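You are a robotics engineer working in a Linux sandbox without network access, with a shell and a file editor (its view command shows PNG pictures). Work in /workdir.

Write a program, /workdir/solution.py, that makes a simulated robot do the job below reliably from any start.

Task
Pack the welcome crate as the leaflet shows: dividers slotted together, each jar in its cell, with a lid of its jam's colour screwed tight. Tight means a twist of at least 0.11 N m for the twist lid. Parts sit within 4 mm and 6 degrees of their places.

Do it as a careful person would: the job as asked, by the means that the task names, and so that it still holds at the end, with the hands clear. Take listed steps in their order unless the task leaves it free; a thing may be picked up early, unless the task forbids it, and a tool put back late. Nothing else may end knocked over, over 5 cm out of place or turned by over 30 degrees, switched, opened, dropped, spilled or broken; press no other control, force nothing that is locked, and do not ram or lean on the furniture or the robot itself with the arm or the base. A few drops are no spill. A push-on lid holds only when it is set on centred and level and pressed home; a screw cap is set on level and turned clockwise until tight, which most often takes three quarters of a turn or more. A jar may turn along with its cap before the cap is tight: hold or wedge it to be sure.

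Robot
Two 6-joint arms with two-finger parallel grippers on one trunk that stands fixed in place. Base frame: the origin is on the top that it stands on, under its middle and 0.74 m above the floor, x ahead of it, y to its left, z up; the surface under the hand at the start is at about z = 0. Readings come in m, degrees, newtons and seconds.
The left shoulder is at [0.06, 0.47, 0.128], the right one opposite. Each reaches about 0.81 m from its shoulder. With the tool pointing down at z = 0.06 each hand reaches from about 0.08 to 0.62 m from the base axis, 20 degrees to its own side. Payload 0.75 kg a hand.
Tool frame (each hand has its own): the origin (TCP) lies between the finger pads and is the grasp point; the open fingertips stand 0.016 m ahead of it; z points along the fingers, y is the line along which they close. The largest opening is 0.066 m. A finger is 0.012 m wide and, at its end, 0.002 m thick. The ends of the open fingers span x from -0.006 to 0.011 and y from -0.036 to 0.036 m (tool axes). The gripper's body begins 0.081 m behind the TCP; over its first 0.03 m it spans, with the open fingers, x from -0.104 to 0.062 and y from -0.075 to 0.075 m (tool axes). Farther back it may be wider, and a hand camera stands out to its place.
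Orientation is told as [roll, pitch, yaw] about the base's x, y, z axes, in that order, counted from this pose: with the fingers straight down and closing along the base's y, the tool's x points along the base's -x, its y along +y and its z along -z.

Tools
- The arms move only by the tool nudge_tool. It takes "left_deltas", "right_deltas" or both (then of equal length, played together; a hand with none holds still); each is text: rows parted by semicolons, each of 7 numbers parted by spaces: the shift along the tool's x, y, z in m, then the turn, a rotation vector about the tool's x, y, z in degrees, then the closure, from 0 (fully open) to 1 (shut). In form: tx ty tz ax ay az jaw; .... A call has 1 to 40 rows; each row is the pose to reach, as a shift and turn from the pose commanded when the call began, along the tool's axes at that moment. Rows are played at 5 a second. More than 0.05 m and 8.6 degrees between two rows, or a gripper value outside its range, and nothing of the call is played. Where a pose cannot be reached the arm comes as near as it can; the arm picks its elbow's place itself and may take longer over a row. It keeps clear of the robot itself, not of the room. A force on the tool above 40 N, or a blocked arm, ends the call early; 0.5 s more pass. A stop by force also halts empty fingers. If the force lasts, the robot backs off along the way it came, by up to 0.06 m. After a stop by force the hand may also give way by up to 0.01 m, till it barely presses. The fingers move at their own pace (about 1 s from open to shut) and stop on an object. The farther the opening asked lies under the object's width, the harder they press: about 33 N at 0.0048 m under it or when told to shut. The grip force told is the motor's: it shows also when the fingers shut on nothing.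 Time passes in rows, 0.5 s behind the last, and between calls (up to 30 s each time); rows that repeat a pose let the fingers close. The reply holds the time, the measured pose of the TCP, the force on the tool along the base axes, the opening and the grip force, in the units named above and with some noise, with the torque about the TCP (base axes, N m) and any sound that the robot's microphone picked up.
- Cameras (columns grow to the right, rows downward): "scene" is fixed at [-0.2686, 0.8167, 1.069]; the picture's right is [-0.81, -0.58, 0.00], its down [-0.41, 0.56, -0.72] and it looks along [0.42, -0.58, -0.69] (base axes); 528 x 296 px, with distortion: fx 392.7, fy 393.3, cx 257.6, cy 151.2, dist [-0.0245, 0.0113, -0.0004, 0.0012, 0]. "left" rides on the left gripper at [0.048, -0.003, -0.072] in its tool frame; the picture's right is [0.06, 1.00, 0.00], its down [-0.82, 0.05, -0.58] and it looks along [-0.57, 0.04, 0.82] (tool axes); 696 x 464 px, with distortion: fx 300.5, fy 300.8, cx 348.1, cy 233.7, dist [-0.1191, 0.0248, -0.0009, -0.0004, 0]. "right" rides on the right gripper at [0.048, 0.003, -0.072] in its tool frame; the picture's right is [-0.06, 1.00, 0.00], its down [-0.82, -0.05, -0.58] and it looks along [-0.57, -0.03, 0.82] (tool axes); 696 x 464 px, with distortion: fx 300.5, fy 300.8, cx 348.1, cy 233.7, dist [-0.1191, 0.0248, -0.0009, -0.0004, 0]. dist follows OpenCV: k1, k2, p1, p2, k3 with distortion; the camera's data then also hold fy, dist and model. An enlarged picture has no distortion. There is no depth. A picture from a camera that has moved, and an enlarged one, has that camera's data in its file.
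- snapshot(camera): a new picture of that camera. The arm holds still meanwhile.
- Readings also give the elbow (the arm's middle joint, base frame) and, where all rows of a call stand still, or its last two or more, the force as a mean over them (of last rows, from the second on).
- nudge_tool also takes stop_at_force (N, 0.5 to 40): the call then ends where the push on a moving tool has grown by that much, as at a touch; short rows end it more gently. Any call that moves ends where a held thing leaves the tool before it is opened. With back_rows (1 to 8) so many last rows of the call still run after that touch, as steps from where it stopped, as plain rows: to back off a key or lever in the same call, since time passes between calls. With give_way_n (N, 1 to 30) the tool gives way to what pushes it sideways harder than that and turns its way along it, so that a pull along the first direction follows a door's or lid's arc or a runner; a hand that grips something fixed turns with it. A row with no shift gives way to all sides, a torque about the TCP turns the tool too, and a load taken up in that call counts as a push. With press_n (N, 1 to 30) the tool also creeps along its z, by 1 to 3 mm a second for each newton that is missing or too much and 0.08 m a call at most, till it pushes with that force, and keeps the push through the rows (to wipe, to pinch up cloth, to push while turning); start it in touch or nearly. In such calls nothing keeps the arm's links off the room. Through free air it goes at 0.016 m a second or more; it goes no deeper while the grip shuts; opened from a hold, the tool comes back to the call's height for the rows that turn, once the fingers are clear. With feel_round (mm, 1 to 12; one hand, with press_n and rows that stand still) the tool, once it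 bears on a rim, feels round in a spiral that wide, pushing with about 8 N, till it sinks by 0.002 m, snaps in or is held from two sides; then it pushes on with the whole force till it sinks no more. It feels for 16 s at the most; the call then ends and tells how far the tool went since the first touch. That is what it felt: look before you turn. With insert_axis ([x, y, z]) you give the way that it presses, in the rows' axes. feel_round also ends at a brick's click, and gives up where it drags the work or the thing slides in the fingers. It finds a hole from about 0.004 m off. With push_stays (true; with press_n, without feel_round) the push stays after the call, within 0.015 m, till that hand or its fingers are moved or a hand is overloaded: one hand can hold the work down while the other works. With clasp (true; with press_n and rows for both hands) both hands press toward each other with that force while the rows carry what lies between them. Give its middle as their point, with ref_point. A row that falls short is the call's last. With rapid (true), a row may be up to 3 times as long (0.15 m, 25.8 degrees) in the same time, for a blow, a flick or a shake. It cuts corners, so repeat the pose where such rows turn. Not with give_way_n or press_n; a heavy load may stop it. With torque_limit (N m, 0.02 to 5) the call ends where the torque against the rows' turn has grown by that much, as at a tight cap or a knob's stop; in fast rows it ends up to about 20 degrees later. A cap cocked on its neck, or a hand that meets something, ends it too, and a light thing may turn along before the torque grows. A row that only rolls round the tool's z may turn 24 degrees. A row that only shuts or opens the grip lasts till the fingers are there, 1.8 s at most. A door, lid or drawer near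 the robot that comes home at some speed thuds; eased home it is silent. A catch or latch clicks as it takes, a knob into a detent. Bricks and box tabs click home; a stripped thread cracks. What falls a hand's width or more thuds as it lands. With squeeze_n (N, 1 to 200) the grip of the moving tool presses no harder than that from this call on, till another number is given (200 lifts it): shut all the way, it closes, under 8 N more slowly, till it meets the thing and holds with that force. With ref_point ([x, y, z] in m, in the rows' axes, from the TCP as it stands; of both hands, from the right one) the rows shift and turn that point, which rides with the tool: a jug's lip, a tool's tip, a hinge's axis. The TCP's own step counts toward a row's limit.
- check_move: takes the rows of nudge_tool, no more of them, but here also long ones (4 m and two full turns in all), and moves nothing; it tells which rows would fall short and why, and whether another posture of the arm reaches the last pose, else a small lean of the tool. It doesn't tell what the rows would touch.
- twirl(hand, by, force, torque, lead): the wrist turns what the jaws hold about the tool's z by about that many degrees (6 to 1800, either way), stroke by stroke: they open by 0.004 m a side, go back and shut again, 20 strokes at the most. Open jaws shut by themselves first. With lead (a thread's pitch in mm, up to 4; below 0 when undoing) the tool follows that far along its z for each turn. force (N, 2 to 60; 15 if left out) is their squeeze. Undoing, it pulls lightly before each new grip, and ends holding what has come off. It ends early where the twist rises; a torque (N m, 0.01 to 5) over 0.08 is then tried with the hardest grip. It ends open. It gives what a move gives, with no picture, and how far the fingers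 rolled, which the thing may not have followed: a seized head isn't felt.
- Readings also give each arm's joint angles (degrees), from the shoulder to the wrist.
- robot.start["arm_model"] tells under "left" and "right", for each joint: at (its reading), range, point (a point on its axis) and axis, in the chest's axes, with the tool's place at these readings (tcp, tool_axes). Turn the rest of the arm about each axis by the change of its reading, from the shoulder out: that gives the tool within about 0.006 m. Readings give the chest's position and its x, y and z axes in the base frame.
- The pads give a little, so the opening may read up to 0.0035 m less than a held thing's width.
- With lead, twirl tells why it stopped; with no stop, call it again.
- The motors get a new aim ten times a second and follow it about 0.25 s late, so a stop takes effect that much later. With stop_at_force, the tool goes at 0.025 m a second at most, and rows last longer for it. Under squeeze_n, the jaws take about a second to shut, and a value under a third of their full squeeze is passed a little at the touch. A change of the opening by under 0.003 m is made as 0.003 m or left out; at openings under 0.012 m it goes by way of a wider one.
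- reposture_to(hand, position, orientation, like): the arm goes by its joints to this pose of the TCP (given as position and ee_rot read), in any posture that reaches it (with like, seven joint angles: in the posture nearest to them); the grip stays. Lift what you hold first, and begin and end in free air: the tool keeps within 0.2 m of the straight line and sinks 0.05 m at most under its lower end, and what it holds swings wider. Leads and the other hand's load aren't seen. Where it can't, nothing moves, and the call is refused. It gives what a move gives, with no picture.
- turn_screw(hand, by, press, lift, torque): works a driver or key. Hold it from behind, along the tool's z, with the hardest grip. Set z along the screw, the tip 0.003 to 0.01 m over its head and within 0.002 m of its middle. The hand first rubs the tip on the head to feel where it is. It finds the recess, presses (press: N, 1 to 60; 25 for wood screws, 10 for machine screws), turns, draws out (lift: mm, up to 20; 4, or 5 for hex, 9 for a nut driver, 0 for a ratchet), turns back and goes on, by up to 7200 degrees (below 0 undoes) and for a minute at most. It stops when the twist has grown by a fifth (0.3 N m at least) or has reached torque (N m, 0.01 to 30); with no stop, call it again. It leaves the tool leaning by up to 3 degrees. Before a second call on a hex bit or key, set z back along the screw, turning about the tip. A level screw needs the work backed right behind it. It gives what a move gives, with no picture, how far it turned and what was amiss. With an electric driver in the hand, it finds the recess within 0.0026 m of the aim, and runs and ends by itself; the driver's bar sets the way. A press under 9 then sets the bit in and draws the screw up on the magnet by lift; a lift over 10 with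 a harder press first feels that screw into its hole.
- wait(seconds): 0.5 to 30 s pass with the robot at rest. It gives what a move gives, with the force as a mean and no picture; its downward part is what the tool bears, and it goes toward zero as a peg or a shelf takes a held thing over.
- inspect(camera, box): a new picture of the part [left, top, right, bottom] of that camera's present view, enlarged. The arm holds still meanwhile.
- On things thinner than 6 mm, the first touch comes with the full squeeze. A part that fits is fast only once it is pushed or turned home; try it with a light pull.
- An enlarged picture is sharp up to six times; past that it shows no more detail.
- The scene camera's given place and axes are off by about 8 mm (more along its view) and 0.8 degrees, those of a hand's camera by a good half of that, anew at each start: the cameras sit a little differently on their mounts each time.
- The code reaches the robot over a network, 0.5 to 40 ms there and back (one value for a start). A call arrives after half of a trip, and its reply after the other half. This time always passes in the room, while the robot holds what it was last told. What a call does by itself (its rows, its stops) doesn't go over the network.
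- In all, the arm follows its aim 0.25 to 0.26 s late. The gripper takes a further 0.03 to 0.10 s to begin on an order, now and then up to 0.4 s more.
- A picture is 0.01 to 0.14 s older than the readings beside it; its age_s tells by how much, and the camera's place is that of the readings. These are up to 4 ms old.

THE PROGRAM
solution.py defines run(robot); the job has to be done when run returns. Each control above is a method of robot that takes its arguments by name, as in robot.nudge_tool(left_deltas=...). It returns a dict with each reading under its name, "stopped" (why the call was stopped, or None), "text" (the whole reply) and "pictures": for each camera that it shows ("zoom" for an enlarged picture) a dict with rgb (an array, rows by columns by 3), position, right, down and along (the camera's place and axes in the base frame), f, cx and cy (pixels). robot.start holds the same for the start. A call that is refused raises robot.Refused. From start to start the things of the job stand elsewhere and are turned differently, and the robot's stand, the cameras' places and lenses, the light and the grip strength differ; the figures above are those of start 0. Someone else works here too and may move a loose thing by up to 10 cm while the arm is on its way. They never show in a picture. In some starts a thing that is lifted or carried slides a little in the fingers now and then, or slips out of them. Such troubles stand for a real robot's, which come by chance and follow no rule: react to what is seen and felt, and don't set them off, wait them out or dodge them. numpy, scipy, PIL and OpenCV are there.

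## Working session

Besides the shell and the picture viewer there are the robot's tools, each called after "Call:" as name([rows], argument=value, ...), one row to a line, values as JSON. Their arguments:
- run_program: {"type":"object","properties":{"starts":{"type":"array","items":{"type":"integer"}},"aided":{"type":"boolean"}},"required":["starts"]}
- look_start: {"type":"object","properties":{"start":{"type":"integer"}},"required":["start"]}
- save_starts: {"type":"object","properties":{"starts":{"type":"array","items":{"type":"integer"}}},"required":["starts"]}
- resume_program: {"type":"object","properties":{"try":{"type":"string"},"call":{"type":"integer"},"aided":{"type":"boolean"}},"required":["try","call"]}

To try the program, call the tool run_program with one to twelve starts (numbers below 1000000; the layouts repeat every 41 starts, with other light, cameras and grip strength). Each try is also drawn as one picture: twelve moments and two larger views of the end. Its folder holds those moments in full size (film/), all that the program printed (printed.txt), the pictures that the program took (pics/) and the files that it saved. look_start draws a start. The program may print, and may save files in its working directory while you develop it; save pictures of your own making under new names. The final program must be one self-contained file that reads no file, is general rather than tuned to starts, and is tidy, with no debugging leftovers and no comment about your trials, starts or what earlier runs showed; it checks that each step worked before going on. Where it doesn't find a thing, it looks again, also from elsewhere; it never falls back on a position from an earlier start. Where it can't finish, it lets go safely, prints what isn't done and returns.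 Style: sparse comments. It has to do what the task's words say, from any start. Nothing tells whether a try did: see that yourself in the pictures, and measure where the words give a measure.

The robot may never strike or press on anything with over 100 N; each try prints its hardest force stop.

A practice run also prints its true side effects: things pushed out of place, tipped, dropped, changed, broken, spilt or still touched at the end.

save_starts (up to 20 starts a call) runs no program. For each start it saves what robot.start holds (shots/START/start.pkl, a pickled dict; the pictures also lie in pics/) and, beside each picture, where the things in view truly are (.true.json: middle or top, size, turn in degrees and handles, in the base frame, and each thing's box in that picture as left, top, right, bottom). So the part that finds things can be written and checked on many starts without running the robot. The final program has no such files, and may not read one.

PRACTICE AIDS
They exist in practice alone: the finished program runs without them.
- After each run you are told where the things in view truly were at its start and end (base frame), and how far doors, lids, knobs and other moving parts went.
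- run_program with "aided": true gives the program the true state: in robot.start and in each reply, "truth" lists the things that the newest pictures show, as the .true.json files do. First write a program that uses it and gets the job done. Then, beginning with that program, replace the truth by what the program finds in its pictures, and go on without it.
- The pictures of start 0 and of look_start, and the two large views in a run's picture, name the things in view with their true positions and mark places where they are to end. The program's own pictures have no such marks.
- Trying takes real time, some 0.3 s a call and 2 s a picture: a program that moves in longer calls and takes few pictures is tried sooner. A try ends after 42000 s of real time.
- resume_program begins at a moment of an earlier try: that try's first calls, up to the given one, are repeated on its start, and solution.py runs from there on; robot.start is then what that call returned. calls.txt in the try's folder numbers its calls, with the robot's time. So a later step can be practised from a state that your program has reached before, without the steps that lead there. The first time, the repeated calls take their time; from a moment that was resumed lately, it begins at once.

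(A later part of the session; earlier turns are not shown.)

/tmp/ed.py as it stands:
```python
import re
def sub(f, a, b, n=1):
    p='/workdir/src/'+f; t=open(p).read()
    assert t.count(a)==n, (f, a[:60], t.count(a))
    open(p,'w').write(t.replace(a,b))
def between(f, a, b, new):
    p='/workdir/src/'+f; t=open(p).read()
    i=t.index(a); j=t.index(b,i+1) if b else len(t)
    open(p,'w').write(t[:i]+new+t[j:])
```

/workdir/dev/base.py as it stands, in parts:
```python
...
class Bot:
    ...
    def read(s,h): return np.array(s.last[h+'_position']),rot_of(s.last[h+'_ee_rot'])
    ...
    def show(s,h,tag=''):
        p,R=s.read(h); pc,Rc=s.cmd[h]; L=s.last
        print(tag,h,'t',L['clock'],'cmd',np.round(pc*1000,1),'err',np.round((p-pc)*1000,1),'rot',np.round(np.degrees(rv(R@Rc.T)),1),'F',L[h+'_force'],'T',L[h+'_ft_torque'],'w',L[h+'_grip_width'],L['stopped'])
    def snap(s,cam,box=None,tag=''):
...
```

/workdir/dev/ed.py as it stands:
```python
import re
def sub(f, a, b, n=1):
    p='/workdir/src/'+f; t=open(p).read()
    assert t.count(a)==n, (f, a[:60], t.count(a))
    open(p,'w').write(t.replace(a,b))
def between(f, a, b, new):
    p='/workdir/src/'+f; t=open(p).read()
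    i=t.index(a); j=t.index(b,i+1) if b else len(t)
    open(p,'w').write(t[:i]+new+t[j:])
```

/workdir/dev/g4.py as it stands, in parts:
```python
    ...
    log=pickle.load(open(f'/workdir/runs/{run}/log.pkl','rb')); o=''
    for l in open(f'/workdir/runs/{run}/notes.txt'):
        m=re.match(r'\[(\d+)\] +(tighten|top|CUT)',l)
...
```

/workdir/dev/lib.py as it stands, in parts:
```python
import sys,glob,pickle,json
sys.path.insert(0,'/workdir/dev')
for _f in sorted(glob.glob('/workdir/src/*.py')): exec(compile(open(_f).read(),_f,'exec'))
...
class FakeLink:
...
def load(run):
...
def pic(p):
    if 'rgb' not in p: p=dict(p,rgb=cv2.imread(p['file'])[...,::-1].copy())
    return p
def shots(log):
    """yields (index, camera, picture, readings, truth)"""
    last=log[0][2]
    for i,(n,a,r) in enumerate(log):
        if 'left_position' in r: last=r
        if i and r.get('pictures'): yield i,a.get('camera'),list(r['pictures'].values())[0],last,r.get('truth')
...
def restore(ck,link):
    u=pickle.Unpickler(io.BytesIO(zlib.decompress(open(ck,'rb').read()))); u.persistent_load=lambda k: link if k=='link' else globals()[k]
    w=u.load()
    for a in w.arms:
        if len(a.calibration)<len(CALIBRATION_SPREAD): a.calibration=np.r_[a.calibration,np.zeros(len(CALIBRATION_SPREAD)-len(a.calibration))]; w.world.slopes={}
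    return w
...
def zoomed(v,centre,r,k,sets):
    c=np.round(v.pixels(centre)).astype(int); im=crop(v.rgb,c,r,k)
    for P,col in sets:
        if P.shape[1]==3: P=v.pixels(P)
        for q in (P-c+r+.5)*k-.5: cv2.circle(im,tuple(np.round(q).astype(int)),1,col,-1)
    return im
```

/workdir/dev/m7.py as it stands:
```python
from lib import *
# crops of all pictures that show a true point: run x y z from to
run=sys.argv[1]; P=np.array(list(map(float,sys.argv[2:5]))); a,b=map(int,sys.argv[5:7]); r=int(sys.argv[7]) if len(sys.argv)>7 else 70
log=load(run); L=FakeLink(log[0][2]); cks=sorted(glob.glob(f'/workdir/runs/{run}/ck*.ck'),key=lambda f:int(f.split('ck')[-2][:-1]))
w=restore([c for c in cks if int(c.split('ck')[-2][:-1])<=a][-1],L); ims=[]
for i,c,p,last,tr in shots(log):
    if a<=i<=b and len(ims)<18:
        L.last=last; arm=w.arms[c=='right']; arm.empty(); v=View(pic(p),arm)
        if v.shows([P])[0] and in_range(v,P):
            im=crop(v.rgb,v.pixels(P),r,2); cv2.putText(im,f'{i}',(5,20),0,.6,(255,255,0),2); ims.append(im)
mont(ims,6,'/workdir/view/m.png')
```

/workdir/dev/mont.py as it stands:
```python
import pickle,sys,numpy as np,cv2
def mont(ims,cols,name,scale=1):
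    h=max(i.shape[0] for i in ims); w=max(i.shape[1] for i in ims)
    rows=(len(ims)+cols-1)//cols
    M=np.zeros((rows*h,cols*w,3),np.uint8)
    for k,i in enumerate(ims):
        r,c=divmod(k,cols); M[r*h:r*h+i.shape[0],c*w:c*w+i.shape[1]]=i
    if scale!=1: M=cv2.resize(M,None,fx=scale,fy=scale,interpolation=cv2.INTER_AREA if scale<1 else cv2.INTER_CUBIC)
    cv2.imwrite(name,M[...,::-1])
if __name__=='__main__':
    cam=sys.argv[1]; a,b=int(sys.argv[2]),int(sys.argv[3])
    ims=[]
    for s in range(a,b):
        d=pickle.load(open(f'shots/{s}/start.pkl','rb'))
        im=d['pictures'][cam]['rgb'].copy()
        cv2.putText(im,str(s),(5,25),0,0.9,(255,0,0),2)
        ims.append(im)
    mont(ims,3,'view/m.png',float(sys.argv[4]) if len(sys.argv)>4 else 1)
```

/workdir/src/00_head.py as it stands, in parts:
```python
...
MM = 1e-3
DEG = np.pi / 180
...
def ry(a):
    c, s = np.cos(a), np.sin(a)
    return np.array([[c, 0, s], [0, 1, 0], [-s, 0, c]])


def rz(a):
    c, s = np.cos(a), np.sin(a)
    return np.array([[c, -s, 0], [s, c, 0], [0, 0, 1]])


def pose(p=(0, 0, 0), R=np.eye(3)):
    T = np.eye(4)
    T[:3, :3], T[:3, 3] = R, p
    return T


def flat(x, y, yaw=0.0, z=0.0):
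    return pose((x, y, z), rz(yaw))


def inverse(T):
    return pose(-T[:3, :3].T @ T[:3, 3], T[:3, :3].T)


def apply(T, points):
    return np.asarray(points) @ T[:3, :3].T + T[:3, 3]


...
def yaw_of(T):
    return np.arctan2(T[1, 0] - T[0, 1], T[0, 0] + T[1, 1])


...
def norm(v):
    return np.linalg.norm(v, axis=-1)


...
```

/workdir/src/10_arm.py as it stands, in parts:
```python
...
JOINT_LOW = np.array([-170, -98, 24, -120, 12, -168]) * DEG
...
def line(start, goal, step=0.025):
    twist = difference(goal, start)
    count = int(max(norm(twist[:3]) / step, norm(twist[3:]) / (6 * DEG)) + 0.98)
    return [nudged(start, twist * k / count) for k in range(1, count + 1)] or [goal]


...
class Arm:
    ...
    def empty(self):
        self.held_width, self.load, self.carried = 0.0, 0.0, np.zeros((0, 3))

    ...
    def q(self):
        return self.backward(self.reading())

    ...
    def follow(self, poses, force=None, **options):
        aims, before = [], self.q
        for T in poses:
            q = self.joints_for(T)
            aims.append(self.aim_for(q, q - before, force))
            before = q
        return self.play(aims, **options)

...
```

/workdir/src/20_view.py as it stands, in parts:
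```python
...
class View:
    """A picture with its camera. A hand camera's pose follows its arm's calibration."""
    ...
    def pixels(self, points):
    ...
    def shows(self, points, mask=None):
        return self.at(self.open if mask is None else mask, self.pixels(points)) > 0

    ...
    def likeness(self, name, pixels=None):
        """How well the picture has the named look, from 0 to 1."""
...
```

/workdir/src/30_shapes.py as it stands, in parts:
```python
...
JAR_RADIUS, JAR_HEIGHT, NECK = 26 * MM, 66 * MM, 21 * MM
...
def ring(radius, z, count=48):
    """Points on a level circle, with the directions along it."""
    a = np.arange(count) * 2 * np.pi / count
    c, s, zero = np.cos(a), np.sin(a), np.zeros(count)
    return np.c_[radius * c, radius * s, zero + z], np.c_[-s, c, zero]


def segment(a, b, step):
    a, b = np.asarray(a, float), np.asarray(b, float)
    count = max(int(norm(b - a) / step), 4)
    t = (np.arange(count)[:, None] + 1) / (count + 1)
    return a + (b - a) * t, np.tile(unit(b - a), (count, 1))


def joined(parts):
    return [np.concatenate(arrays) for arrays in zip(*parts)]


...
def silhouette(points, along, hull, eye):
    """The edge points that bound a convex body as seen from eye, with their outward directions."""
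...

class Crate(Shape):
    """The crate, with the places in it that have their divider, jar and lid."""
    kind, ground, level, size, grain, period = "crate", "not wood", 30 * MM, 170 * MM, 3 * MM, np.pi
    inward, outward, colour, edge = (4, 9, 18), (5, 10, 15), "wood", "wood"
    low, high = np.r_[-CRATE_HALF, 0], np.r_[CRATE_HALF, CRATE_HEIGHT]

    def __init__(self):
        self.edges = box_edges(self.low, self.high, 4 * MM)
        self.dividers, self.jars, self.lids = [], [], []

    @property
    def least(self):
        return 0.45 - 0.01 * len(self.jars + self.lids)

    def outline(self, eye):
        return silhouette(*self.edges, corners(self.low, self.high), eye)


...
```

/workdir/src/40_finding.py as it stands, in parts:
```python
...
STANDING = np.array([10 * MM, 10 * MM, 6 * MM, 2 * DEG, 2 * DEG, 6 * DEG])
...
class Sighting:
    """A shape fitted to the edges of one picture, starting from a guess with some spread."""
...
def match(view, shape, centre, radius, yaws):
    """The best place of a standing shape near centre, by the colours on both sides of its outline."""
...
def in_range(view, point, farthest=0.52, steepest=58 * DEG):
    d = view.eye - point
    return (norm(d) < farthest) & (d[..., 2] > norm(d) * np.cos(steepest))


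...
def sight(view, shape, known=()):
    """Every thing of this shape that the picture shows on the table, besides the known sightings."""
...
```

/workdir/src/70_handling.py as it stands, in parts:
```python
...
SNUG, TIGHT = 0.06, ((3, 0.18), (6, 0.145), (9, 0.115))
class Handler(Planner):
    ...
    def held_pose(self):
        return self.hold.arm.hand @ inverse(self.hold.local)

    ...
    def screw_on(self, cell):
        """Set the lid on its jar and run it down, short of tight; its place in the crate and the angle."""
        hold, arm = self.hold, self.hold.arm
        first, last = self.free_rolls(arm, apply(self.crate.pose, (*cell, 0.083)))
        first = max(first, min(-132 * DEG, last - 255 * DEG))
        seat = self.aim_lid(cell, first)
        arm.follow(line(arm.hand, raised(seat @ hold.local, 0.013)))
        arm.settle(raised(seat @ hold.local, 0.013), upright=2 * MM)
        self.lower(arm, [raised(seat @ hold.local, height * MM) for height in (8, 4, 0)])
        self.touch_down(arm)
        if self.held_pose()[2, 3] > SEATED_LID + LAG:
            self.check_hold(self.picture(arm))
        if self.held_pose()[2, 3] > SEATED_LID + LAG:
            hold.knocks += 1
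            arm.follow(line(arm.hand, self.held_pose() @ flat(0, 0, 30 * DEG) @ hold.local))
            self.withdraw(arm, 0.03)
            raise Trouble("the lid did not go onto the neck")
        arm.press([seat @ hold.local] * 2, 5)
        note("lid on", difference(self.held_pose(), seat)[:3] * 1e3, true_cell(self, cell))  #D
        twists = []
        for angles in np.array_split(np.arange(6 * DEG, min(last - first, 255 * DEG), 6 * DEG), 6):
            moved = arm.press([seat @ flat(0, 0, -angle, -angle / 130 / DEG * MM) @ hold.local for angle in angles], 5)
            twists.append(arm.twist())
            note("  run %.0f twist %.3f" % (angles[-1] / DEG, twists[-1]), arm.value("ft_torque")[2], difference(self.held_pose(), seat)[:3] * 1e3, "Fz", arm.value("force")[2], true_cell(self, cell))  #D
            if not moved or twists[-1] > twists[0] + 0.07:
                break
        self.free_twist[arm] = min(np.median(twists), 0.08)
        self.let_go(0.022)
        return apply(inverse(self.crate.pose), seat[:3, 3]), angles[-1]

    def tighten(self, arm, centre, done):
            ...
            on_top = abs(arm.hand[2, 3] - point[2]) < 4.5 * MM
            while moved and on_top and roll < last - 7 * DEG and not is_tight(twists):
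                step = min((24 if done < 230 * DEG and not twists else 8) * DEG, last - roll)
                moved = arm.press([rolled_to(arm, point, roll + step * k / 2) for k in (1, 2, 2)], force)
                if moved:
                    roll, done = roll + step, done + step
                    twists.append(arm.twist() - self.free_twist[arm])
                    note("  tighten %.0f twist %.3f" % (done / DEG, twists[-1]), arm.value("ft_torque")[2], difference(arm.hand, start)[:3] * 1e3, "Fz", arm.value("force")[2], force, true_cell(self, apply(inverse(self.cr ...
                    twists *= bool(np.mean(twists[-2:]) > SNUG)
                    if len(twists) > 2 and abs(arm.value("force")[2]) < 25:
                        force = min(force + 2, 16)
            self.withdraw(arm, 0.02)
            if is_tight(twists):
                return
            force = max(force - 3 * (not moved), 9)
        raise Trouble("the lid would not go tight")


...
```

```bash
cd /workdir && cat > /tmp/e2.py <<'E'
import sys; sys.path.insert(0,'/workdir/dev')
from ed import *
sub('70_handling.py','''                    twists *= bool(np.mean(twists[-2:]) > SNUG)
                    if len(twists) > 2 and''','''                    if np.mean(twists[-2:]) < SNUG:
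                        twists = []
                    if len(twists) > 2 and''')
sub('70_handling.py','''            arm.follow(line(arm.hand, self.held_pose() @ flat(0, 0, 30 * DEG) @ hold.local))
''','''            undone = flat(0, 0, min(30 * DEG, arm.q[5] - JOINT_LOW[5]))
            arm.follow(line(arm.hand, self.held_pose() @ undone @ hold.local))
''')
E
python /tmp/e2.py
cat > dev/g5.py <<'E'
from lib import *
for f in sorted(glob.glob('/workdir/runs/02[0-9]_*/notes.txt')):
    L=open(f).read().split('\n')
    for k,l in enumerate(L):
        if 'slipped' in l:
            log=pickle.load(open(f.replace('notes.txt','log.pkl'),'rb')); i=int(l[1:l.index(']')]); g=[x for x in L[:k] if '] grab' in x][-1]; j=int(g[1:g.index(']')]); side=g.split()[3]
            print(f.split('/')[-2],l[:60],'|',g[:40])
            for n in range(j,i+1):
                r=log[n][2]
                if 'clock' in r: print('    ',n,log[n][0],r['clock'],r[side+'_position'],r[side+'_grip_width'],r['stopped'] and r['stopped'][:90], [x for x in r['text'].split('\n') if 'sound' in x or 'thud' in x])
E
python dev/g5.py
```

```text
021_start16 [385] TROUBLE marmalade jar it slipped out of the fingers | [380] grab jar left 0 [0.37 0.29 0.57] w
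     380 wait 506.1 [0.2169, 0.3565, 0.0721] 0.0414 None []
     381 nudge_tool 507.4 [0.2162, 0.3574, 0.097] 0.0414 None []
     382 wait 508.5 [0.2164, 0.3573, 0.0972] 0.0414 None []
     383 wait 509.5 [0.2164, 0.3573, 0.0972] 0.0414 None []
     385 nudge_tool 511.5 [0.2173, 0.3553, 0.1751] 0.0 stopped in row 5 (left hand): the held thing left the tool; the commanded pose is now the  []
021_start32 [255] TROUBLE damson jar it slipped out of the fingers | [251] grab jar left 0 [-0.01  0.1  -0.27
     251 wait 381.1 [0.3337, 0.3976, 0.0746] 0.0417 None []
     252 nudge_tool 382.2 [0.3335, 0.3975, 0.0997] 0.0417 None []
     253 wait 383.3 [0.3335, 0.3975, 0.1] 0.0417 None []
     255 nudge_tool 385.4 [0.3354, 0.3894, 0.1793] 0.0 stopped in row 5 (left hand): the held thing left the tool; the commanded pose is now the  []
022_start0 [1098] TROUBLE putting down it slipped out of the fingers | [814] grab lid right 0 [ 0.04 -0.17 -0.7
     814 wait 1084.4 [0.3355, -0.4833, 0.0218] 0.0472 None []
     815 nudge_tool 1085.5 [0.3367, -0.4834, 0.0473] 0.0472 None []
     816 wait 1086.5 [0.3366, -0.4834, 0.0474] 0.0472 None []
     818 nudge_tool 1095.2 [0.225, -0.115, 0.1703] 0.0472 None []
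     819 nudge_tool 1097.5 [0.1497, -0.0652, 0.1305] 0.0472 None []
     820 wait 1098.5 [0.1497, -0.0653, 0.13] 0.0472 None []
     821 wait 1099.5 [0.1497, -0.0653, 0.13] 0.0472 None []
     823 nudge_tool 1100.7 [0.2006, -0.0962, 0.0953] 0.0472 None []
     824 nudge_tool 1101.4 [0.2017, -0.0958, 0.0906] 0.0469 None []
     825 nudge_tool 1102.2 [0.2007, -0.0959, 0.087] 0.0465 None []
     826 nudge_tool 1102.9 [0.2008, -0.0957, 0.087] 0.0465 None []
     827 nudge_tool 1103.6 [0.2009, -0.0957, 0.0869] 0.0465 None []
     828 nudge_tool 1104.5 [0.2013, -0.0966, 0.1167] 0.0465 None []
     829 nudge_tool 1108.7 [0.1486, -0.0661, 0.1307] 0.0465 None []
     830 wait 1109.7 [0.1485, -0.0662, 0.13] 0.0465 None []
     831 wait 1110.7 [0.1485, -0.0662, 0.13] 0.0465 None []
     833 nudge_tool 1113.5 [0.2285, -0.1501, 0.1322] 0.0465 None []
     834 wait 1114.5 [0.2283, -0.15, 0.1315] 0.0465 None []
     835 wait 1115.5 [0.2283, -0.15, 0.1315] 0.0465 None []
     837 nudge_tool 1124.2 [0.2096, -0.0346, 0.1907] 0.0465 None []
     838 nudge_tool 1125.3 [0.2068, -0.032, 0.1917] 0.0465 None []
     839 wait 1126.3 [0.2068, -0.032, 0.1917] 0.0465 None []
     841 nudge_tool 1132.5 [0.1639, -0.1395, 0.1361] 0.0465 None []
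     842 wait 1133.5 [0.1639, -0.1395, 0.1357] 0.0465 None []
     844 nudge_tool 1136.1 [0.2081, -0.0333, 0.1544] 0.0465 None []
     845 nudge_tool 1137.0 [0.2074, -0.034, 0.1545] 0.0465 None []
     846 reposture_to 1137.7 [0.2075, -0.0339, 0.1545] 0.0465 None []
     847 nudge_tool 1138.5 [0.2078, -0.0342, 0.1546] 0.0465 None []
     848 nudge_tool 1139.2 [0.2074, -0.034, 0.1545] 0.0465 None []
     849 reposture_to 1139.9 [0.2074, -0.034, 0.1546] 0.0465 None []
     850 nudge_tool 1140.7 [0.2078, -0.0337, 0.1548] 0.0465 None []
     851 nudge_tool 1143.0 [0.2074, -0.0336, 0.1548] 0.0465 None []
     852 reposture_to 1143.8 [0.2073, -0.0337, 0.1548] 0.0465 None []
     853 nudge_tool 1147.5 [0.1494, -0.0654, 0.135] 0.0465 None []
     854 wait 1148.5 [0.1493, -0.0653, 0.1338] 0.0465 None []
     855 wait 1149.6 [0.1493, -0.0653, 0.1338] 0.0465 None []
     857 nudge_tool 1152.3 [0.2299, -0.1479, 0.1358] 0.0465 None []
     858 wait 1153.4 [0.2297, -0.1479, 0.1355] 0.0465 None []
     860 nudge_tool 1162.0 [0.2095, -0.0378, 0.1897] 0.0465 None []
     861 nudge_tool 1163.1 [0.208, -0.0341, 0.1926] 0.0465 None []
     862 wait 1164.1 [0.208, -0.0341, 0.1926] 0.0465 None []
     864 nudge_tool 1170.3 [0.162, -0.1395, 0.1364] 0.0465 None []
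     865 wait 1171.3 [0.1618, -0.1394, 0.1351] 0.0465 None []
     866 wait 1172.3 [0.1618, -0.1394, 0.1351] 0.0465 None []
     868 nudge_tool 1174.9 [0.2093, -0.0335, 0.1548] 0.0465 None []
     869 nudge_tool 1175.6 [0.2088, -0.0335, 0.155] 0.0465 None []
     870 reposture_to 1176.4 [0.209, -0.0334, 0.1548] 0.0465 None []
     871 nudge_tool 1177.1 [0.2095, -0.0333, 0.1548] 0.0465 None []
     872 nudge_tool 1177.8 [0.2091, -0.0331, 0.1547] 0.0465 None []
     873 reposture_to 1178.5 [0.2091, -0.0331, 0.1547] 0.0465 None []
     874 nudge_tool 1179.3 [0.2095, -0.0332, 0.1547] 0.0465 None []
     875 nudge_tool 1181.6 [0.2093, -0.033, 0.1548] 0.0465 None []
     876 reposture_to 1182.3 [0.2094, -0.0332, 0.1548] 0.0465 None []
     877 nudge_tool 1186.1 [0.1497, -0.067, 0.1346] 0.0465 None []
     878 wait 1187.1 [0.1497, -0.067, 0.1342] 0.0465 None []
     880 nudge_tool 1189.7 [0.2302, -0.1493, 0.1359] 0.0465 None []
     881 wait 1190.7 [0.2301, -0.1493, 0.1354] 0.0465 None []
     882 wait 1191.7 [0.2301, -0.1493, 0.1354] 0.0465 None []
     884 nudge_tool 1200.3 [0.2074, -0.0368, 0.1895] 0.0465 None []
     885 nudge_tool 1201.4 [0.2064, -0.0326, 0.1921] 0.0465 None []
     886 wait 1202.5 [0.2065, -0.0326, 0.1921] 0.0465 None []
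     888 nudge_tool 1208.7 [0.1633, -0.1401, 0.1365] 0.0465 None []
     889 wait 1209.7 [0.1633, -0.1401, 0.1359] 0.0465 None []
     890 wait 1210.7 [0.1633, -0.1401, 0.1359] 0.0465 None []
     892 nudge_tool 1213.3 [0.2113, -0.0311, 0.1544] 0.0465 None []
     893 nudge_tool 1214.0 [0.2108, -0.0309, 0.1545] 0.0465 None []
     894 reposture_to 1214.7 [0.2109, -0.0311, 0.1545] 0.0465 None []
     895 nudge_tool 1215.4 [0.2111, -0.0316, 0.1546] 0.0465 None []
     896 nudge_tool 1216.3 [0.2104, -0.0319, 0.1565] 0.0465 None []
     897 reposture_to 1217.0 [0.2108, -0.0319, 0.1564] 0.0465 None []
     898 nudge_tool 1217.7 [0.2109, -0.0326, 0.1549] 0.0465 None []
     899 nudge_tool 1220.1 [0.2104, -0.0324, 0.1549] 0.0465 None []
     900 reposture_to 1220.8 [0.2104, -0.0324, 0.1549] 0.0465 None []
     901 nudge_tool 1224.5 [0.1477, -0.0659, 0.1356] 0.0465 None []
     902 wait 1225.5 [0.1474, -0.0663, 0.1347] 0.0465 None []
     903 wait 1226.6 [0.1474, -0.0663, 0.1347] 0.0465 None []
     905 nudge_tool 1229.4 [0.2292, -0.1481, 0.1365] 0.0465 None []
     906 wait 1230.5 [0.2291, -0.1478, 0.1353] 0.0465 None []
     907 wait 1231.5 [0.2291, -0.1478, 0.1353] 0.0465 None []
     909 nudge_tool 1240.1 [0.2067, -0.0363, 0.1897] 0.0465 None []
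     910 nudge_tool 1241.2 [0.2055, -0.0323, 0.1912] 0.0465 None []
     911 wait 1242.2 [0.2057, -0.0324, 0.1912] 0.0465 None []
     912 wait 1243.2 [0.2058, -0.0324, 0.1912] 0.0465 None []
     914 nudge_tool 1249.4 [0.1635, -0.1389, 0.1359] 0.0465 None []
     915 wait 1250.4 [0.1635, -0.139, 0.1354] 0.0465 None []
     916 wait 1251.5 [0.1635, -0.139, 0.1354] 0.0465 None []
     918 nudge_tool 1254.0 [0.2075, -0.0328, 0.1538] 0.0465 None []
     919 nudge_tool 1254.8 [0.207, -0.0326, 0.154] 0.0465 None []
     920 reposture_to 1255.5 [0.207, -0.0326, 0.154] 0.0465 None []
     921 nudge_tool 1256.2 [0.208, -0.0326, 0.1539] 0.0465 None []
     922 nudge_tool 1256.9 [0.2076, -0.0327, 0.1541] 0.0465 None []
     923 reposture_to 1257.7 [0.2077, -0.0325, 0.1541] 0.0465 None []
     924 nudge_tool 1258.4 [0.2084, -0.0328, 0.1542] 0.0465 None []
     925 nudge_tool 1260.8 [0.208, -0.0328, 0.1546] 0.0465 None []
     926 reposture_to 1261.5 [0.2079, -0.0329, 0.1546] 0.0465 None []
     927 nudge_tool 1265.2 [0.1487, -0.0657, 0.1318] 0.0465 None []
     928 wait 1266.3 [0.1487, -0.0656, 0.1313] 0.0465 None []
     929 wait 1267.3 [0.1488, -0.066, 0.131] 0.0465 None []
     930 wait 1268.3 [0.1488, -0.066, 0.131] 0.0465 None []
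     932 nudge_tool 1271.1 [0.2302, -0.1494, 0.1379] 0.0465 None []
     933 wait 1272.1 [0.2302, -0.1494, 0.1374] 0.0465 None []
     934 wait 1273.1 [0.2302, -0.1494, 0.1374] 0.0465 None []
     936 nudge_tool 1281.7 [0.2085, -0.0378, 0.19] 0.0465 None []
     937 nudge_tool 1282.8 [0.2072, -0.0343, 0.1926] 0.0465 None []
     938 wait 1283.8 [0.2073, -0.0343, 0.1926] 0.0465 None []
     940 nudge_tool 1290.0 [0.1632, -0.1401, 0.136] 0.0465 None []
     941 wait 1291.1 [0.1631, -0.1401, 0.1355] 0.0465 None []
     942 wait 1292.1 [0.1631, -0.1401, 0.1355] 0.0465 None []
     944 nudge_tool 1294.7 [0.2097, -0.0345, 0.154] 0.0465 None []
     945 nudge_tool 1295.4 [0.2092, -0.0343, 0.1541] 0.0465 None []
     946 reposture_to 1296.1 [0.209, -0.0345, 0.154] 0.0465 None []
     947 nudge_tool 1296.8 [0.2095, -0.0345, 0.1539] 0.0465 None []
     948 nudge_tool 1297.6 [0.2091, -0.034, 0.154] 0.0465 None []
     949 reposture_to 1298.3 [0.2091, -0.034, 0.154] 0.0465 None []
     950 nudge_tool 1299.0 [0.2096, -0.034, 0.1541] 0.0465 None []
     951 nudge_tool 1301.4 [0.2093, -0.0336, 0.1543] 0.0465 None []
     952 reposture_to 1302.2 [0.2093, -0.0335, 0.1543] 0.0465 None []
     953 nudge_tool 1305.9 [0.1488, -0.0644, 0.1334] 0.0465 None []
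     954 wait 1306.9 [0.1488, -0.0647, 0.1324] 0.0465 None []
     955 wait 1308.0 [0.1488, -0.0647, 0.1324] 0.0465 None []
     957 nudge_tool 1310.7 [0.229, -0.1472, 0.137] 0.0465 None []
     958 wait 1311.7 [0.2291, -0.1472, 0.1365] 0.0465 None []
     959 wait 1312.8 [0.2291, -0.1472, 0.1365] 0.0465 None []
     961 nudge_tool 1321.3 [0.2063, -0.0371, 0.189] 0.0465 None []
     962 nudge_tool 1322.5 [0.2051, -0.0342, 0.1918] 0.0465 None []
     963 wait 1323.5 [0.205, -0.0345, 0.1918] 0.0465 None []
     964 wait 1324.5 [0.205, -0.0345, 0.1918] 0.0465 None []
     966 nudge_tool 1330.7 [0.1638, -0.1394, 0.1361] 0.0465 None []
     967 wait 1331.7 [0.1638, -0.1394, 0.1356] 0.0465 None []
     968 wait 1332.8 [0.1638, -0.1394, 0.1356] 0.0465 None []
     970 nudge_tool 1335.3 [0.2089, -0.0311, 0.1539] 0.0465 None []
     971 nudge_tool 1336.1 [0.2081, -0.0307, 0.1556] 0.0465 None []
     972 reposture_to 1336.9 [0.2083, -0.0306, 0.1551] 0.0465 None []
     973 nudge_tool 1337.6 [0.209, -0.0313, 0.1542] 0.0465 None []
     974 nudge_tool 1338.3 [0.2085, -0.0313, 0.154] 0.0465 None []
     975 reposture_to 1339.1 [0.2085, -0.0313, 0.154] 0.0465 None []
     976 nudge_tool 1339.9 [0.2092, -0.0316, 0.1538] 0.0465 None []
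     977 nudge_tool 1342.3 [0.2091, -0.0311, 0.1542] 0.0465 None []
     978 reposture_to 1343.0 [0.2092, -0.0311, 0.1542] 0.0465 None []
     979 nudge_tool 1346.8 [0.148, -0.0641, 0.1338] 0.0465 None []
     980 wait 1347.8 [0.148, -0.0641, 0.1333] 0.0465 None []
     981 wait 1348.8 [0.148, -0.0641, 0.1333] 0.0465 None []
     983 nudge_tool 1351.6 [0.2288, -0.1489, 0.1359] 0.0465 None []
     984 wait 1352.6 [0.2288, -0.1489, 0.1354] 0.0465 None []
     985 wait 1353.6 [0.2288, -0.1489, 0.1354] 0.0465 None []
     987 nudge_tool 1362.2 [0.2045, -0.038, 0.1891] 0.0465 None []
     988 nudge_tool 1363.3 [0.2028, -0.0346, 0.1906] 0.0465 None []
     989 wait 1364.3 [0.2029, -0.0346, 0.1906] 0.0465 None []
     991 nudge_tool 1370.5 [0.1631, -0.1402, 0.1358] 0.0465 None []
     992 wait 1371.5 [0.1626, -0.1403, 0.1348] 0.0465 None []
     993 wait 1372.6 [0.1626, -0.1403, 0.1348] 0.0465 None []
     995 nudge_tool 1375.1 [0.2088, -0.0332, 0.154] 0.0465 None []
     996 nudge_tool 1375.8 [0.2084, -0.0331, 0.154] 0.0465 None []
     997 reposture_to 1376.6 [0.2084, -0.0333, 0.1541] 0.0465 None []
     998 nudge_tool 1377.3 [0.2089, -0.0332, 0.154] 0.0465 None []
     999 nudge_tool 1378.1 [0.208, -0.0332, 0.1561] 0.0465 None []
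     1000 reposture_to 1378.9 [0.2082, -0.0332, 0.1561] 0.0465 None []
     1001 nudge_tool 1379.6 [0.2087, -0.0332, 0.1539] 0.0465 None []
     1002 nudge_tool 1382.1 [0.2084, -0.0335, 0.1541] 0.0465 None []
     1003 reposture_to 1382.9 [0.2086, -0.0327, 0.1541] 0.0465 None []
     1004 nudge_tool 1386.6 [0.1481, -0.067, 0.133] 0.0465 None []
     1005 wait 1387.6 [0.148, -0.0672, 0.1325] 0.0465 None []
     1006 wait 1388.6 [0.148, -0.0672, 0.1325] 0.0465 None []
     1008 nudge_tool 1391.5 [0.2291, -0.1491, 0.138] 0.0465 None []
     1009 wait 1392.5 [0.2291, -0.1491, 0.1376] 0.0465 None []
     1010 wait 1393.5 [0.2291, -0.1491, 0.1376] 0.0465 None []
     1012 nudge_tool 1402.1 [0.2044, -0.0389, 0.1897] 0.0465 None []
     1013 nudge_tool 1403.3 [0.2025, -0.0354, 0.192] 0.0465 None []
     1014 wait 1404.4 [0.2027, -0.0354, 0.192] 0.0465 None []
     1015 wait 1405.4 [0.2027, -0.0354, 0.192] 0.0465 None []
     1017 nudge_tool 1411.6 [0.1633, -0.1392, 0.1366] 0.0465 None []
     1018 wait 1412.6 [0.1633, -0.1392, 0.1362] 0.0465 None []
     1020 nudge_tool 1415.4 [0.2095, -0.0329, 0.1539] 0.0465 None []
     1021 nudge_tool 1416.1 [0.209, -0.0326, 0.154] 0.0465 None []
     1022 reposture_to 1416.8 [0.209, -0.0326, 0.1541] 0.0465 None []
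     1023 nudge_tool 1417.6 [0.2097, -0.0327, 0.1539] 0.0465 None []
     1024 nudge_tool 1418.3 [0.2094, -0.0324, 0.154] 0.0465 None []
     1025 reposture_to 1419.0 [0.2094, -0.0322, 0.154] 0.0465 None []
     1026 nudge_tool 1419.7 [0.2098, -0.0325, 0.1539] 0.0465 None []
     1027 nudge_tool 1422.1 [0.2095, -0.0323, 0.1541] 0.0465 None []
     1028 reposture_to 1422.8 [0.2095, -0.0323, 0.1541] 0.0465 None []
     1029 nudge_tool 1426.6 [0.1495, -0.0653, 0.134] 0.0465 None []
     1030 wait 1427.6 [0.1498, -0.0654, 0.1333] 0.0465 None []
     1031 wait 1428.6 [0.1498, -0.0654, 0.1333] 0.0465 None []
     1033 nudge_tool 1431.4 [0.2291, -0.1482, 0.138] 0.0465 None []
     1034 wait 1432.4 [0.2292, -0.1485, 0.1371] 0.0465 None []
     1035 wait 1433.4 [0.2292, -0.1485, 0.1371] 0.0465 None []
     1037 nudge_tool 1442.0 [0.2058, -0.0378, 0.1889] 0.0465 None []
     1038 nudge_tool 1443.1 [0.2048, -0.0339, 0.1931] 0.0465 None []
     1039 wait 1444.1 [0.2048, -0.0339, 0.1931] 0.0465 None []
     1041 nudge_tool 1450.3 [0.1639, -0.1406, 0.1374] 0.0465 None []
     1042 wait 1451.4 [0.1638, -0.1407, 0.1369] 0.0465 None []
     1043 wait 1452.4 [0.1638, -0.1407, 0.1369] 0.0465 None []
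     1045 nudge_tool 1455.0 [0.2104, -0.0334, 0.154] 0.0465 None []
     1046 nudge_tool 1455.7 [0.2101, -0.0334, 0.1541] 0.0465 None []
     1047 reposture_to 1456.4 [0.21, -0.0339, 0.1542] 0.0465 None []
     1048 nudge_tool 1457.1 [0.2104, -0.0339, 0.154] 0.0465 None []
     1049 nudge_tool 1457.9 [0.2099, -0.0336, 0.1541] 0.0465 None []
     1050 reposture_to 1458.6 [0.2099, -0.0336, 0.1541] 0.0465 None []
     1051 nudge_tool 1459.3 [0.2104, -0.0336, 0.154] 0.0465 None []
     1052 nudge_tool 1460.1 [0.21, -0.0334, 0.1541] 0.0465 None []
     1053 reposture_to 1460.9 [0.21, -0.0334, 0.1541] 0.0465 None []
     1054 nudge_tool 1466.7 [0.3819, -0.0279, 0.0831] 0.0469 stopped in row 25 (right hand): the force on the tool passed its limit at 40 N (the readin []
     1055 nudge_tool 1468.2 [0.3818, -0.0268, 0.147] 0.0465 None []
     1056 reposture_to 1468.9 [0.3815, -0.0277, 0.1475] 0.0465 None []
     1057 nudge_tool 1471.0 [0.3839, -0.0248, 0.0844] 0.0469 stopped in row 6 (right hand): the force on the tool passed its limit at 40 N (the reading []
     1058 nudge_tool 1472.5 [0.3833, -0.0249, 0.1448] 0.0469 None []
     1059 reposture_to 1473.3 [0.3835, -0.0247, 0.1462] 0.0469 None []
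     1060 nudge_tool 1475.1 [0.3845, -0.0242, 0.0847] 0.0469 stopped in row 5 (right hand): the force on the tool passed its limit at 40 N (the reading []
     1061 nudge_tool 1476.5 [0.386, -0.0229, 0.1477] 0.0469 None []
     1062 reposture_to 1477.2 [0.3862, -0.0229, 0.1484] 0.0469 None []
     1063 nudge_tool 1479.1 [0.3887, -0.0201, 0.0832] 0.0469 stopped in row 5 (right hand): the force on the tool passed its limit at 40 N (the reading []
     1064 nudge_tool 1480.4 [0.3885, -0.0195, 0.1452] 0.0469 None []
     1065 reposture_to 1481.1 [0.3887, -0.0195, 0.145] 0.0469 None []
     1066 nudge_tool 1484.4 [0.3881, -0.0194, 0.0793] 0.0469 stopped in row 12 (right hand): the force on the tool passed its limit at 40 N (the readin []
     1067 nudge_tool 1485.7 [0.3879, -0.0184, 0.1449] 0.0469 None []
     1068 reposture_to 1486.5 [0.3875, -0.0186, 0.1461] 0.0469 None []
     1069 nudge_tool 1489.4 [0.3808, -0.0305, 0.0451] 0.0472 None []
     1070 wait 1490.4 [0.3805, -0.0309, 0.0428] 0.0469 None []
     1071 wait 1491.4 [0.3805, -0.0309, 0.0427] 0.0469 None []
     1073 nudge_tool 1492.2 [0.3818, -0.0307, 0.0392] 0.0469 None []
     1074 nudge_tool 1492.9 [0.3822, -0.0307, 0.0391] 0.0469 None []
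     1075 nudge_tool 1493.6 [0.3822, -0.0306, 0.0391] 0.0469 None []
     1076 nudge_tool 1494.6 [0.3823, -0.0304, 0.0391] 0.0469 None []
     1077 nudge_tool 1499.2 [0.3909, -0.0826, 0.0789] 0.0469 None []
     1078 nudge_tool 1500.7 [0.3903, -0.0812, 0.151] 0.0465 None []
     1079 reposture_to 1501.5 [0.3906, -0.0813, 0.1512] 0.0465 None []
     1080 nudge_tool 1504.2 [0.3817, -0.0928, 0.048] 0.0469 None []
     1081 wait 1505.2 [0.3816, -0.0928, 0.047] 0.0469 None []
     1082 wait 1506.2 [0.3816, -0.0929, 0.0469] 0.0469 None []
     1084 nudge_tool 1507.0 [0.3805, -0.0928, 0.0405] 0.0469 None []
     1085 nudge_tool 1507.7 [0.3813, -0.0918, 0.0397] 0.0469 None []
     1086 nudge_tool 1508.4 [0.3813, -0.0918, 0.0397] 0.0469 None []
     1087 nudge_tool 1509.4 [0.3813, -0.0917, 0.0398] 0.0469 None []
     1088 nudge_tool 1515.1 [0.243, -0.1962, 0.0801] 0.0469 stopped in row 24 (right hand): the force on the tool passed its limit at 40 N (the readin []
     1089 nudge_tool 1516.4 [0.2419, -0.1977, 0.1522] 0.0469 None []
     1090 reposture_to 1517.2 [0.2423, -0.1975, 0.1532] 0.0469 None []
     1091 nudge_tool 1520.4 [0.2313, -0.2137, 0.0472] 0.0439 None []
     1092 wait 1521.5 [0.2313, -0.2138, 0.0472] 0.0439 None []
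     1094 nudge_tool 1522.2 [0.2327, -0.211, 0.0456] 0.0436 None []
     1095 nudge_tool 1523.0 [0.2328, -0.211, 0.0455] 0.0436 None []
     1096 nudge_tool 1523.9 [0.2327, -0.2109, 0.0455] 0.0436 None []
     1098 nudge_tool 1525.6 [0.2334, -0.2094, 0.0975] 0.0 stopped in row 3 (right hand): the held thing left the tool; the commanded pose is now the []
022_start3 [457] TROUBLE marmalade jar it slipped out of the fingers | [453] grab jar left 0 [-0.41  0.28  0.16
     453 wait 575.4 [0.3443, 0.274, 0.0723] 0.0415 None []
     454 nudge_tool 576.5 [0.3437, 0.2744, 0.0963] 0.0415 None []
     455 wait 577.6 [0.3437, 0.2744, 0.0965] 0.0415 None []
     457 nudge_tool 580.3 [0.3463, 0.2188, 0.1777] 0.0 stopped in row 8 (left hand): the held thing left the tool; the commanded pose is now the  ['heard: thud']
022_start9 [268] TROUBLE short divider it slipped out of the fingers | [267] grab divider right 0 [ 1.03 -0.21 
     267 wait 435.3 [0.4547, -0.1788, 0.0397] 0.0053 None []
     268 nudge_tool 437.3 [0.4553, -0.1789, 0.0914] 0.0 stopped in row 5 (right hand): the held thing left the tool; the commanded pose is now the []
```

```bash
cd /workdir && python dev/m7.py 022_start3 0.267 0.227 0.026 457 700 70 && echo ok
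```

```text
ok
```

View /workdir/view/m.png

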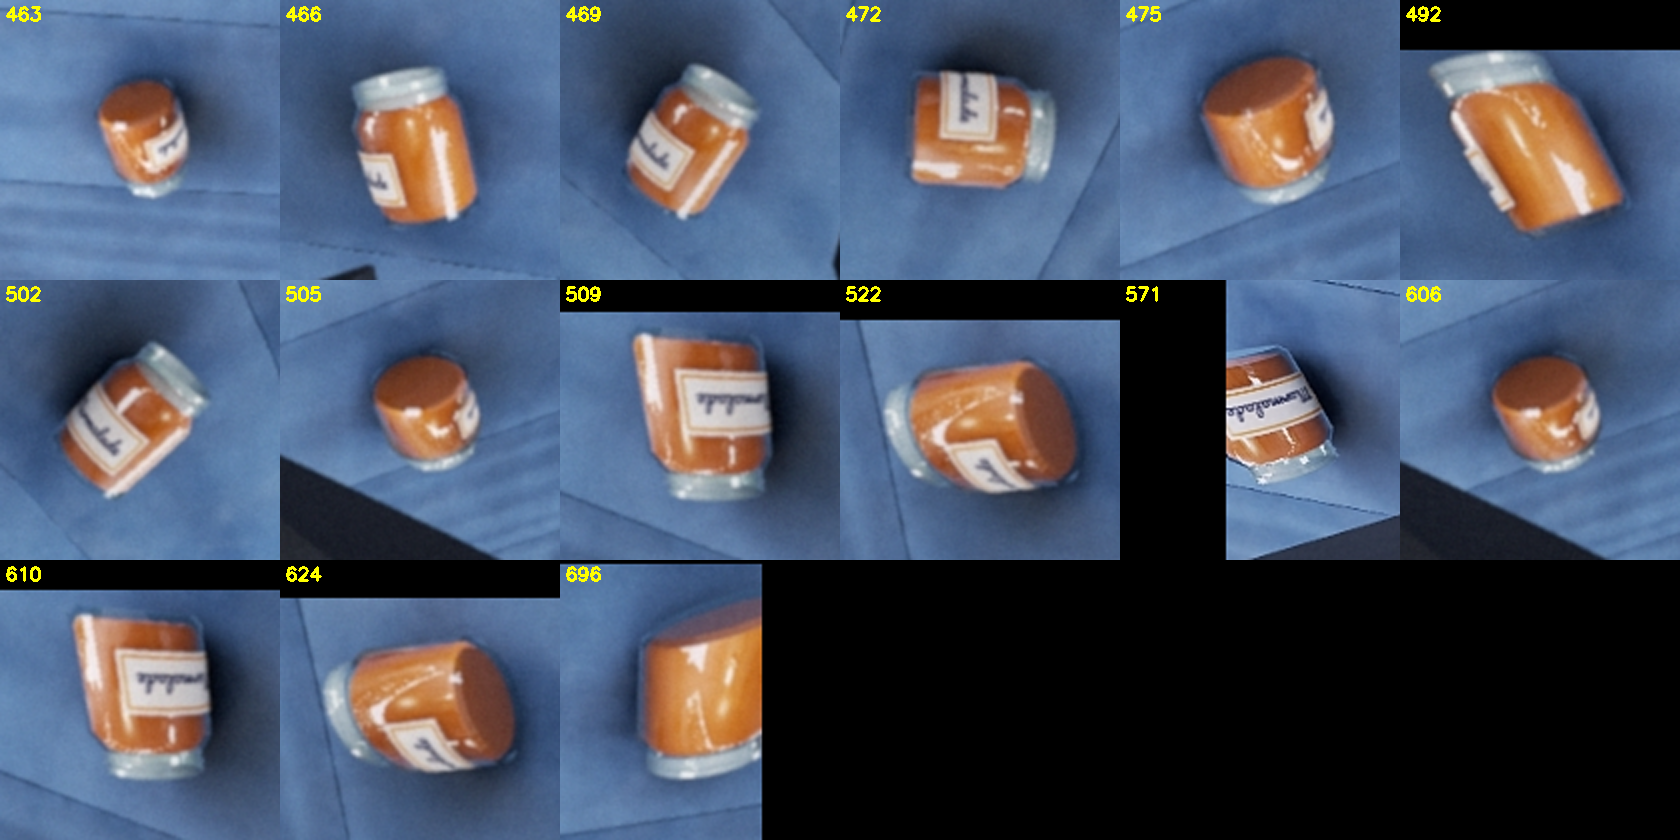

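```bash
cd /workdir && cat > dev/g6.py <<'E'
from lib import *
log=load('022_start9')
def show(i):
    for n,a,r in log[i::-1]:
        if r.get('truth'):
            print(i,[(t['name'],t['centre'],t['yaw'],t['tilt']) for t in r['truth'] if 'divider' in t['name'] or 'stand' in t['name']]); break
show(262); show(len(log)-1); print(len(log))
E
python dev/g6.py; grep -n "=====\|TROUBLE" runs/022_start9/notes.txt | head -24 | cut -c1-100; ls runs/022_start9/*.ck runs/022_start9/film
```

```text
262 [('long divider', [0.311, -0.002, 0.025], 6.0, 0), ('short divider', [0.342, 0.001, 0.025], 97.0, 0), ('short divider', [0.446, -0.199, 0.027], -118.0, 0)]
272 [('long divider', [0.311, -0.002, 0.025], 6.0, 0), ('short divider', [0.342, 0.001, 0.025], 97.0, 0), ('short divider', [0.446, -0.197, 0.027], -118.0, 0)]
273
2:[46] ===== long divider t 76.0
41:[155] TROUBLE long divider the divider did not go home
42:[155] ===== long divider t 278.4
65:[200] ===== checking the last part t 340.8
69:[203] ===== short divider t 346.8
91:[247] ===== checking the last part t 407.7
95:[250] ===== short divider t 416.8
103:[268] TROUBLE short divider it slipped out of the fingers
104:[268] ===== short divider t 437.3
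105:[268] TROUBLE short divider a divider has been dropped
106:[268] ===== short divider t 437.3
107:[268] TROUBLE short divider a divider has been dropped
108:[268] ===== short divider t 437.3
109:[268] TROUBLE short divider a divider has been dropped
110:[268] ===== short divider t 437.3
111:[268] TROUBLE short divider a divider has been dropped
112:[268] ===== short divider t 437.3
113:[268] TROUBLE short divider a divider has been dropped
114:[268] ===== short divider t 437.3
115:[268] TROUBLE short divider a divider has been dropped
116:[268] ===== short divider t 437.3
117:[268] TROUBLE short divider a divider has been dropped
118:[268] ===== short divider t 437.3
119:[268] TROUBLE short divider a divider has been dropped
runs/022_start9/ck155.ck
runs/022_start9/ck203.ck
runs/022_start9/ck250.ck
runs/022_start9/ck268.ck
runs/022_start9/ck46.ck

runs/022_start9/film:
00_0s.png
01_16s.png
02_46s.png
03_63s.png
04_115s.png
05_140s.png
06_183s.png
07_215s.png
08_271s.png
09_326s.png
10_406s.png
11_457s.png
```

```bash
cd /workdir && cat > /tmp/e3.py <<'E'
import sys; sys.path.insert(0,'/workdir/dev')
from ed import *
sub('30_shapes.py','''class Crate(Shape):''','''class TippedJar(Shape):
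    """A jar on its side with the mouth toward +x, known by its jam and the bare neck."""
    kind, ground, level, size, grain, period = "tipped jar", "table", 26 * MM, 60 * MM, 2 * MM, 2 * np.pi
    inward, outward, least = (2, 5, 10), (4, 6, 9), 0.35
    low, high = np.array([[-33, -26, 0], [33, 26, 52]]) * MM
    upright = pose((-JAR_HEIGHT / 2, 0, JAR_RADIUS), ry(np.pi / 2))

    def __init__(self, colour):
        self.colour = self.edge = colour

    def outline(self, eye):
        eye, radius, bottom, top = apply(inverse(self.upright), eye), 24.3 * MM, 3 * MM, 47 * MM
        grazing = np.arctan2(eye[1], eye[0]) + np.arccos(min(radius / norm(eye[:2]), 1)) * np.array([1, -1])
        sides = [segment(rz(a) @ [radius, 0, bottom], rz(a) @ [radius, 0, top], 2 * MM) for a in grazing]
        edges = joined(sides + [ring(radius, bottom, 64)])
        hull = np.r_[ring(radius, bottom)[0], ring(radius, top)[0]]
        points, along, out = silhouette(*edges, hull, eye)
        return apply(self.upright, points), along @ self.upright[:3, :3].T, out @ self.upright[:3, :3].T

    def confirmed(self, view, T):
        neck = apply(T @ self.upright, np.r_[ring(NECK, 0.06)[0], ring(NECK, 0.064)[0]])
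        neck = neck[(neck[:, 2] > JAR_RADIUS + 0.012) & view.shows(neck)]
        return len(neck) > 12 and view.likeness("glass", view.pixels(neck)).mean() > 0.6


class Crate(Shape):''')
E
python /tmp/e3.py; cat > dev/t1.py <<'E'
from lib import *
def note(*a): pass
run='022_start3'; log=load(run); L=FakeLink(log[0][2]); w=restore(f'/workdir/runs/{run}/ck457.ck',L); ims=[]
for i,c,p,last,tr in shots(log):
    if 457<i<640:
        L.last=last; arm=w.arms[c=='right']; arm.empty(); v=View(pic(p),arm); P=np.array([.267,.227,.026])
        if not (v.shows([P])[0] and in_range(v,P)): continue
        sh=TippedJar('marmalade'); t=[t for t in tr if 'jar' in t['name'] and norm(t['centre']-P)<.03]
        sc,T=match(v,sh,P,.075,np.arange(0,sh.period,7.5*DEG)); sc,T=match(v,sh,T[:2,3],.02,yaw_of(T)+np.arange(-6,7,2)*DEG)
        s=Sighting(v,sh,T,STANDING,3*sh.grain)
        print(i,'%.2f %.2f %.2f'%(sc,s.agrees,s.seen),s.pose[:3,3]*1e3,'%.0f'%(yaw_of(s.pose)/DEG),s.doubt[:3]*1e3,sh.confirmed(v,s.pose),len(sight(v,sh)),t and (t[0]['centre'],t[0]['yaw']))
        O=sh.outline(apply(inverse(s.pose),v.eye))[0]
        ims.append(zoomed(v,P,60,2.3,[(apply(s.pose,O),(0,255,0))]))
mont(ims,6,'/workdir/view/m.png')
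E
python dev/t1.py
```

```text
463 0.60 0.81 1.00 [271.3  222.11   3.87] -163 [1.59 0.92 1.88] True 1 ([0.267, 0.227, 0.026], 106.0)
466 0.52 0.71 1.00 [266.1  223.98   4.16] -166 [1.26 0.95 1.79] True 1 ([0.267, 0.227, 0.026], 106.0)
469 0.33 0.63 1.00 [273.26 229.66  19.42] 100 [1.01 0.55 1.68] False 0 ([0.267, 0.227, 0.026], 106.0)
472 0.42 0.66 1.00 [280.51 209.68  19.65] -73 [0.98 1.15 1.57] False 0 ([0.267, 0.227, 0.026], 106.0)
475 0.74 0.79 1.00 [267.32 218.67  -2.69] -159 [0.98 1.23 1.3 ] True 1 ([0.267, 0.227, 0.026], 106.0)
492 0.72 0.81 1.00 [270.05 222.64  -0.78] -163 [0.39 1.37 1.38] False 0 ([0.267, 0.227, 0.026], 106.0)
502 0.33 0.81 1.00 [274.39 225.57  21.44] 97 [0.93 1.04 1.28] False 0 ([0.267, 0.227, 0.026], 106.0)
505 0.66 0.99 1.00 [265.27 217.23  -3.74] -157 [1.74 1.45 1.58] True 0 ([0.267, 0.227, 0.026], 106.0)
509 0.43 0.57 1.00 [283.06 200.2   23.31] -73 [1.   1.41 1.31] False 0 ([0.267, 0.227, 0.026], 106.0)
522 0.65 0.64 1.00 [272.22 223.93   6.34] -165 [1.03 0.91 1.59] False 1 ([0.267, 0.227, 0.026], 106.0)
571 0.32 0.59 0.78 [278.22 215.64  22.  ] 114 [1.36 2.02 1.9 ] False 0 ([0.267, 0.227, 0.026], 106.0)
606 0.66 0.96 1.00 [270.44 222.36   2.35] -160 [1.58 1.31 1.38] False 0 ([0.267, 0.227, 0.026], 106.0)
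610 0.42 0.60 1.00 [283.47 198.97  25.39] -73 [1.   1.46 1.38] False 0 ([0.267, 0.227, 0.026], 106.0)
624 0.65 0.71 1.00 [270.23 223.69   3.13] -165 [1.05 0.91 1.59] True 0 ([0.267, 0.227, 0.026], 106.0)
```

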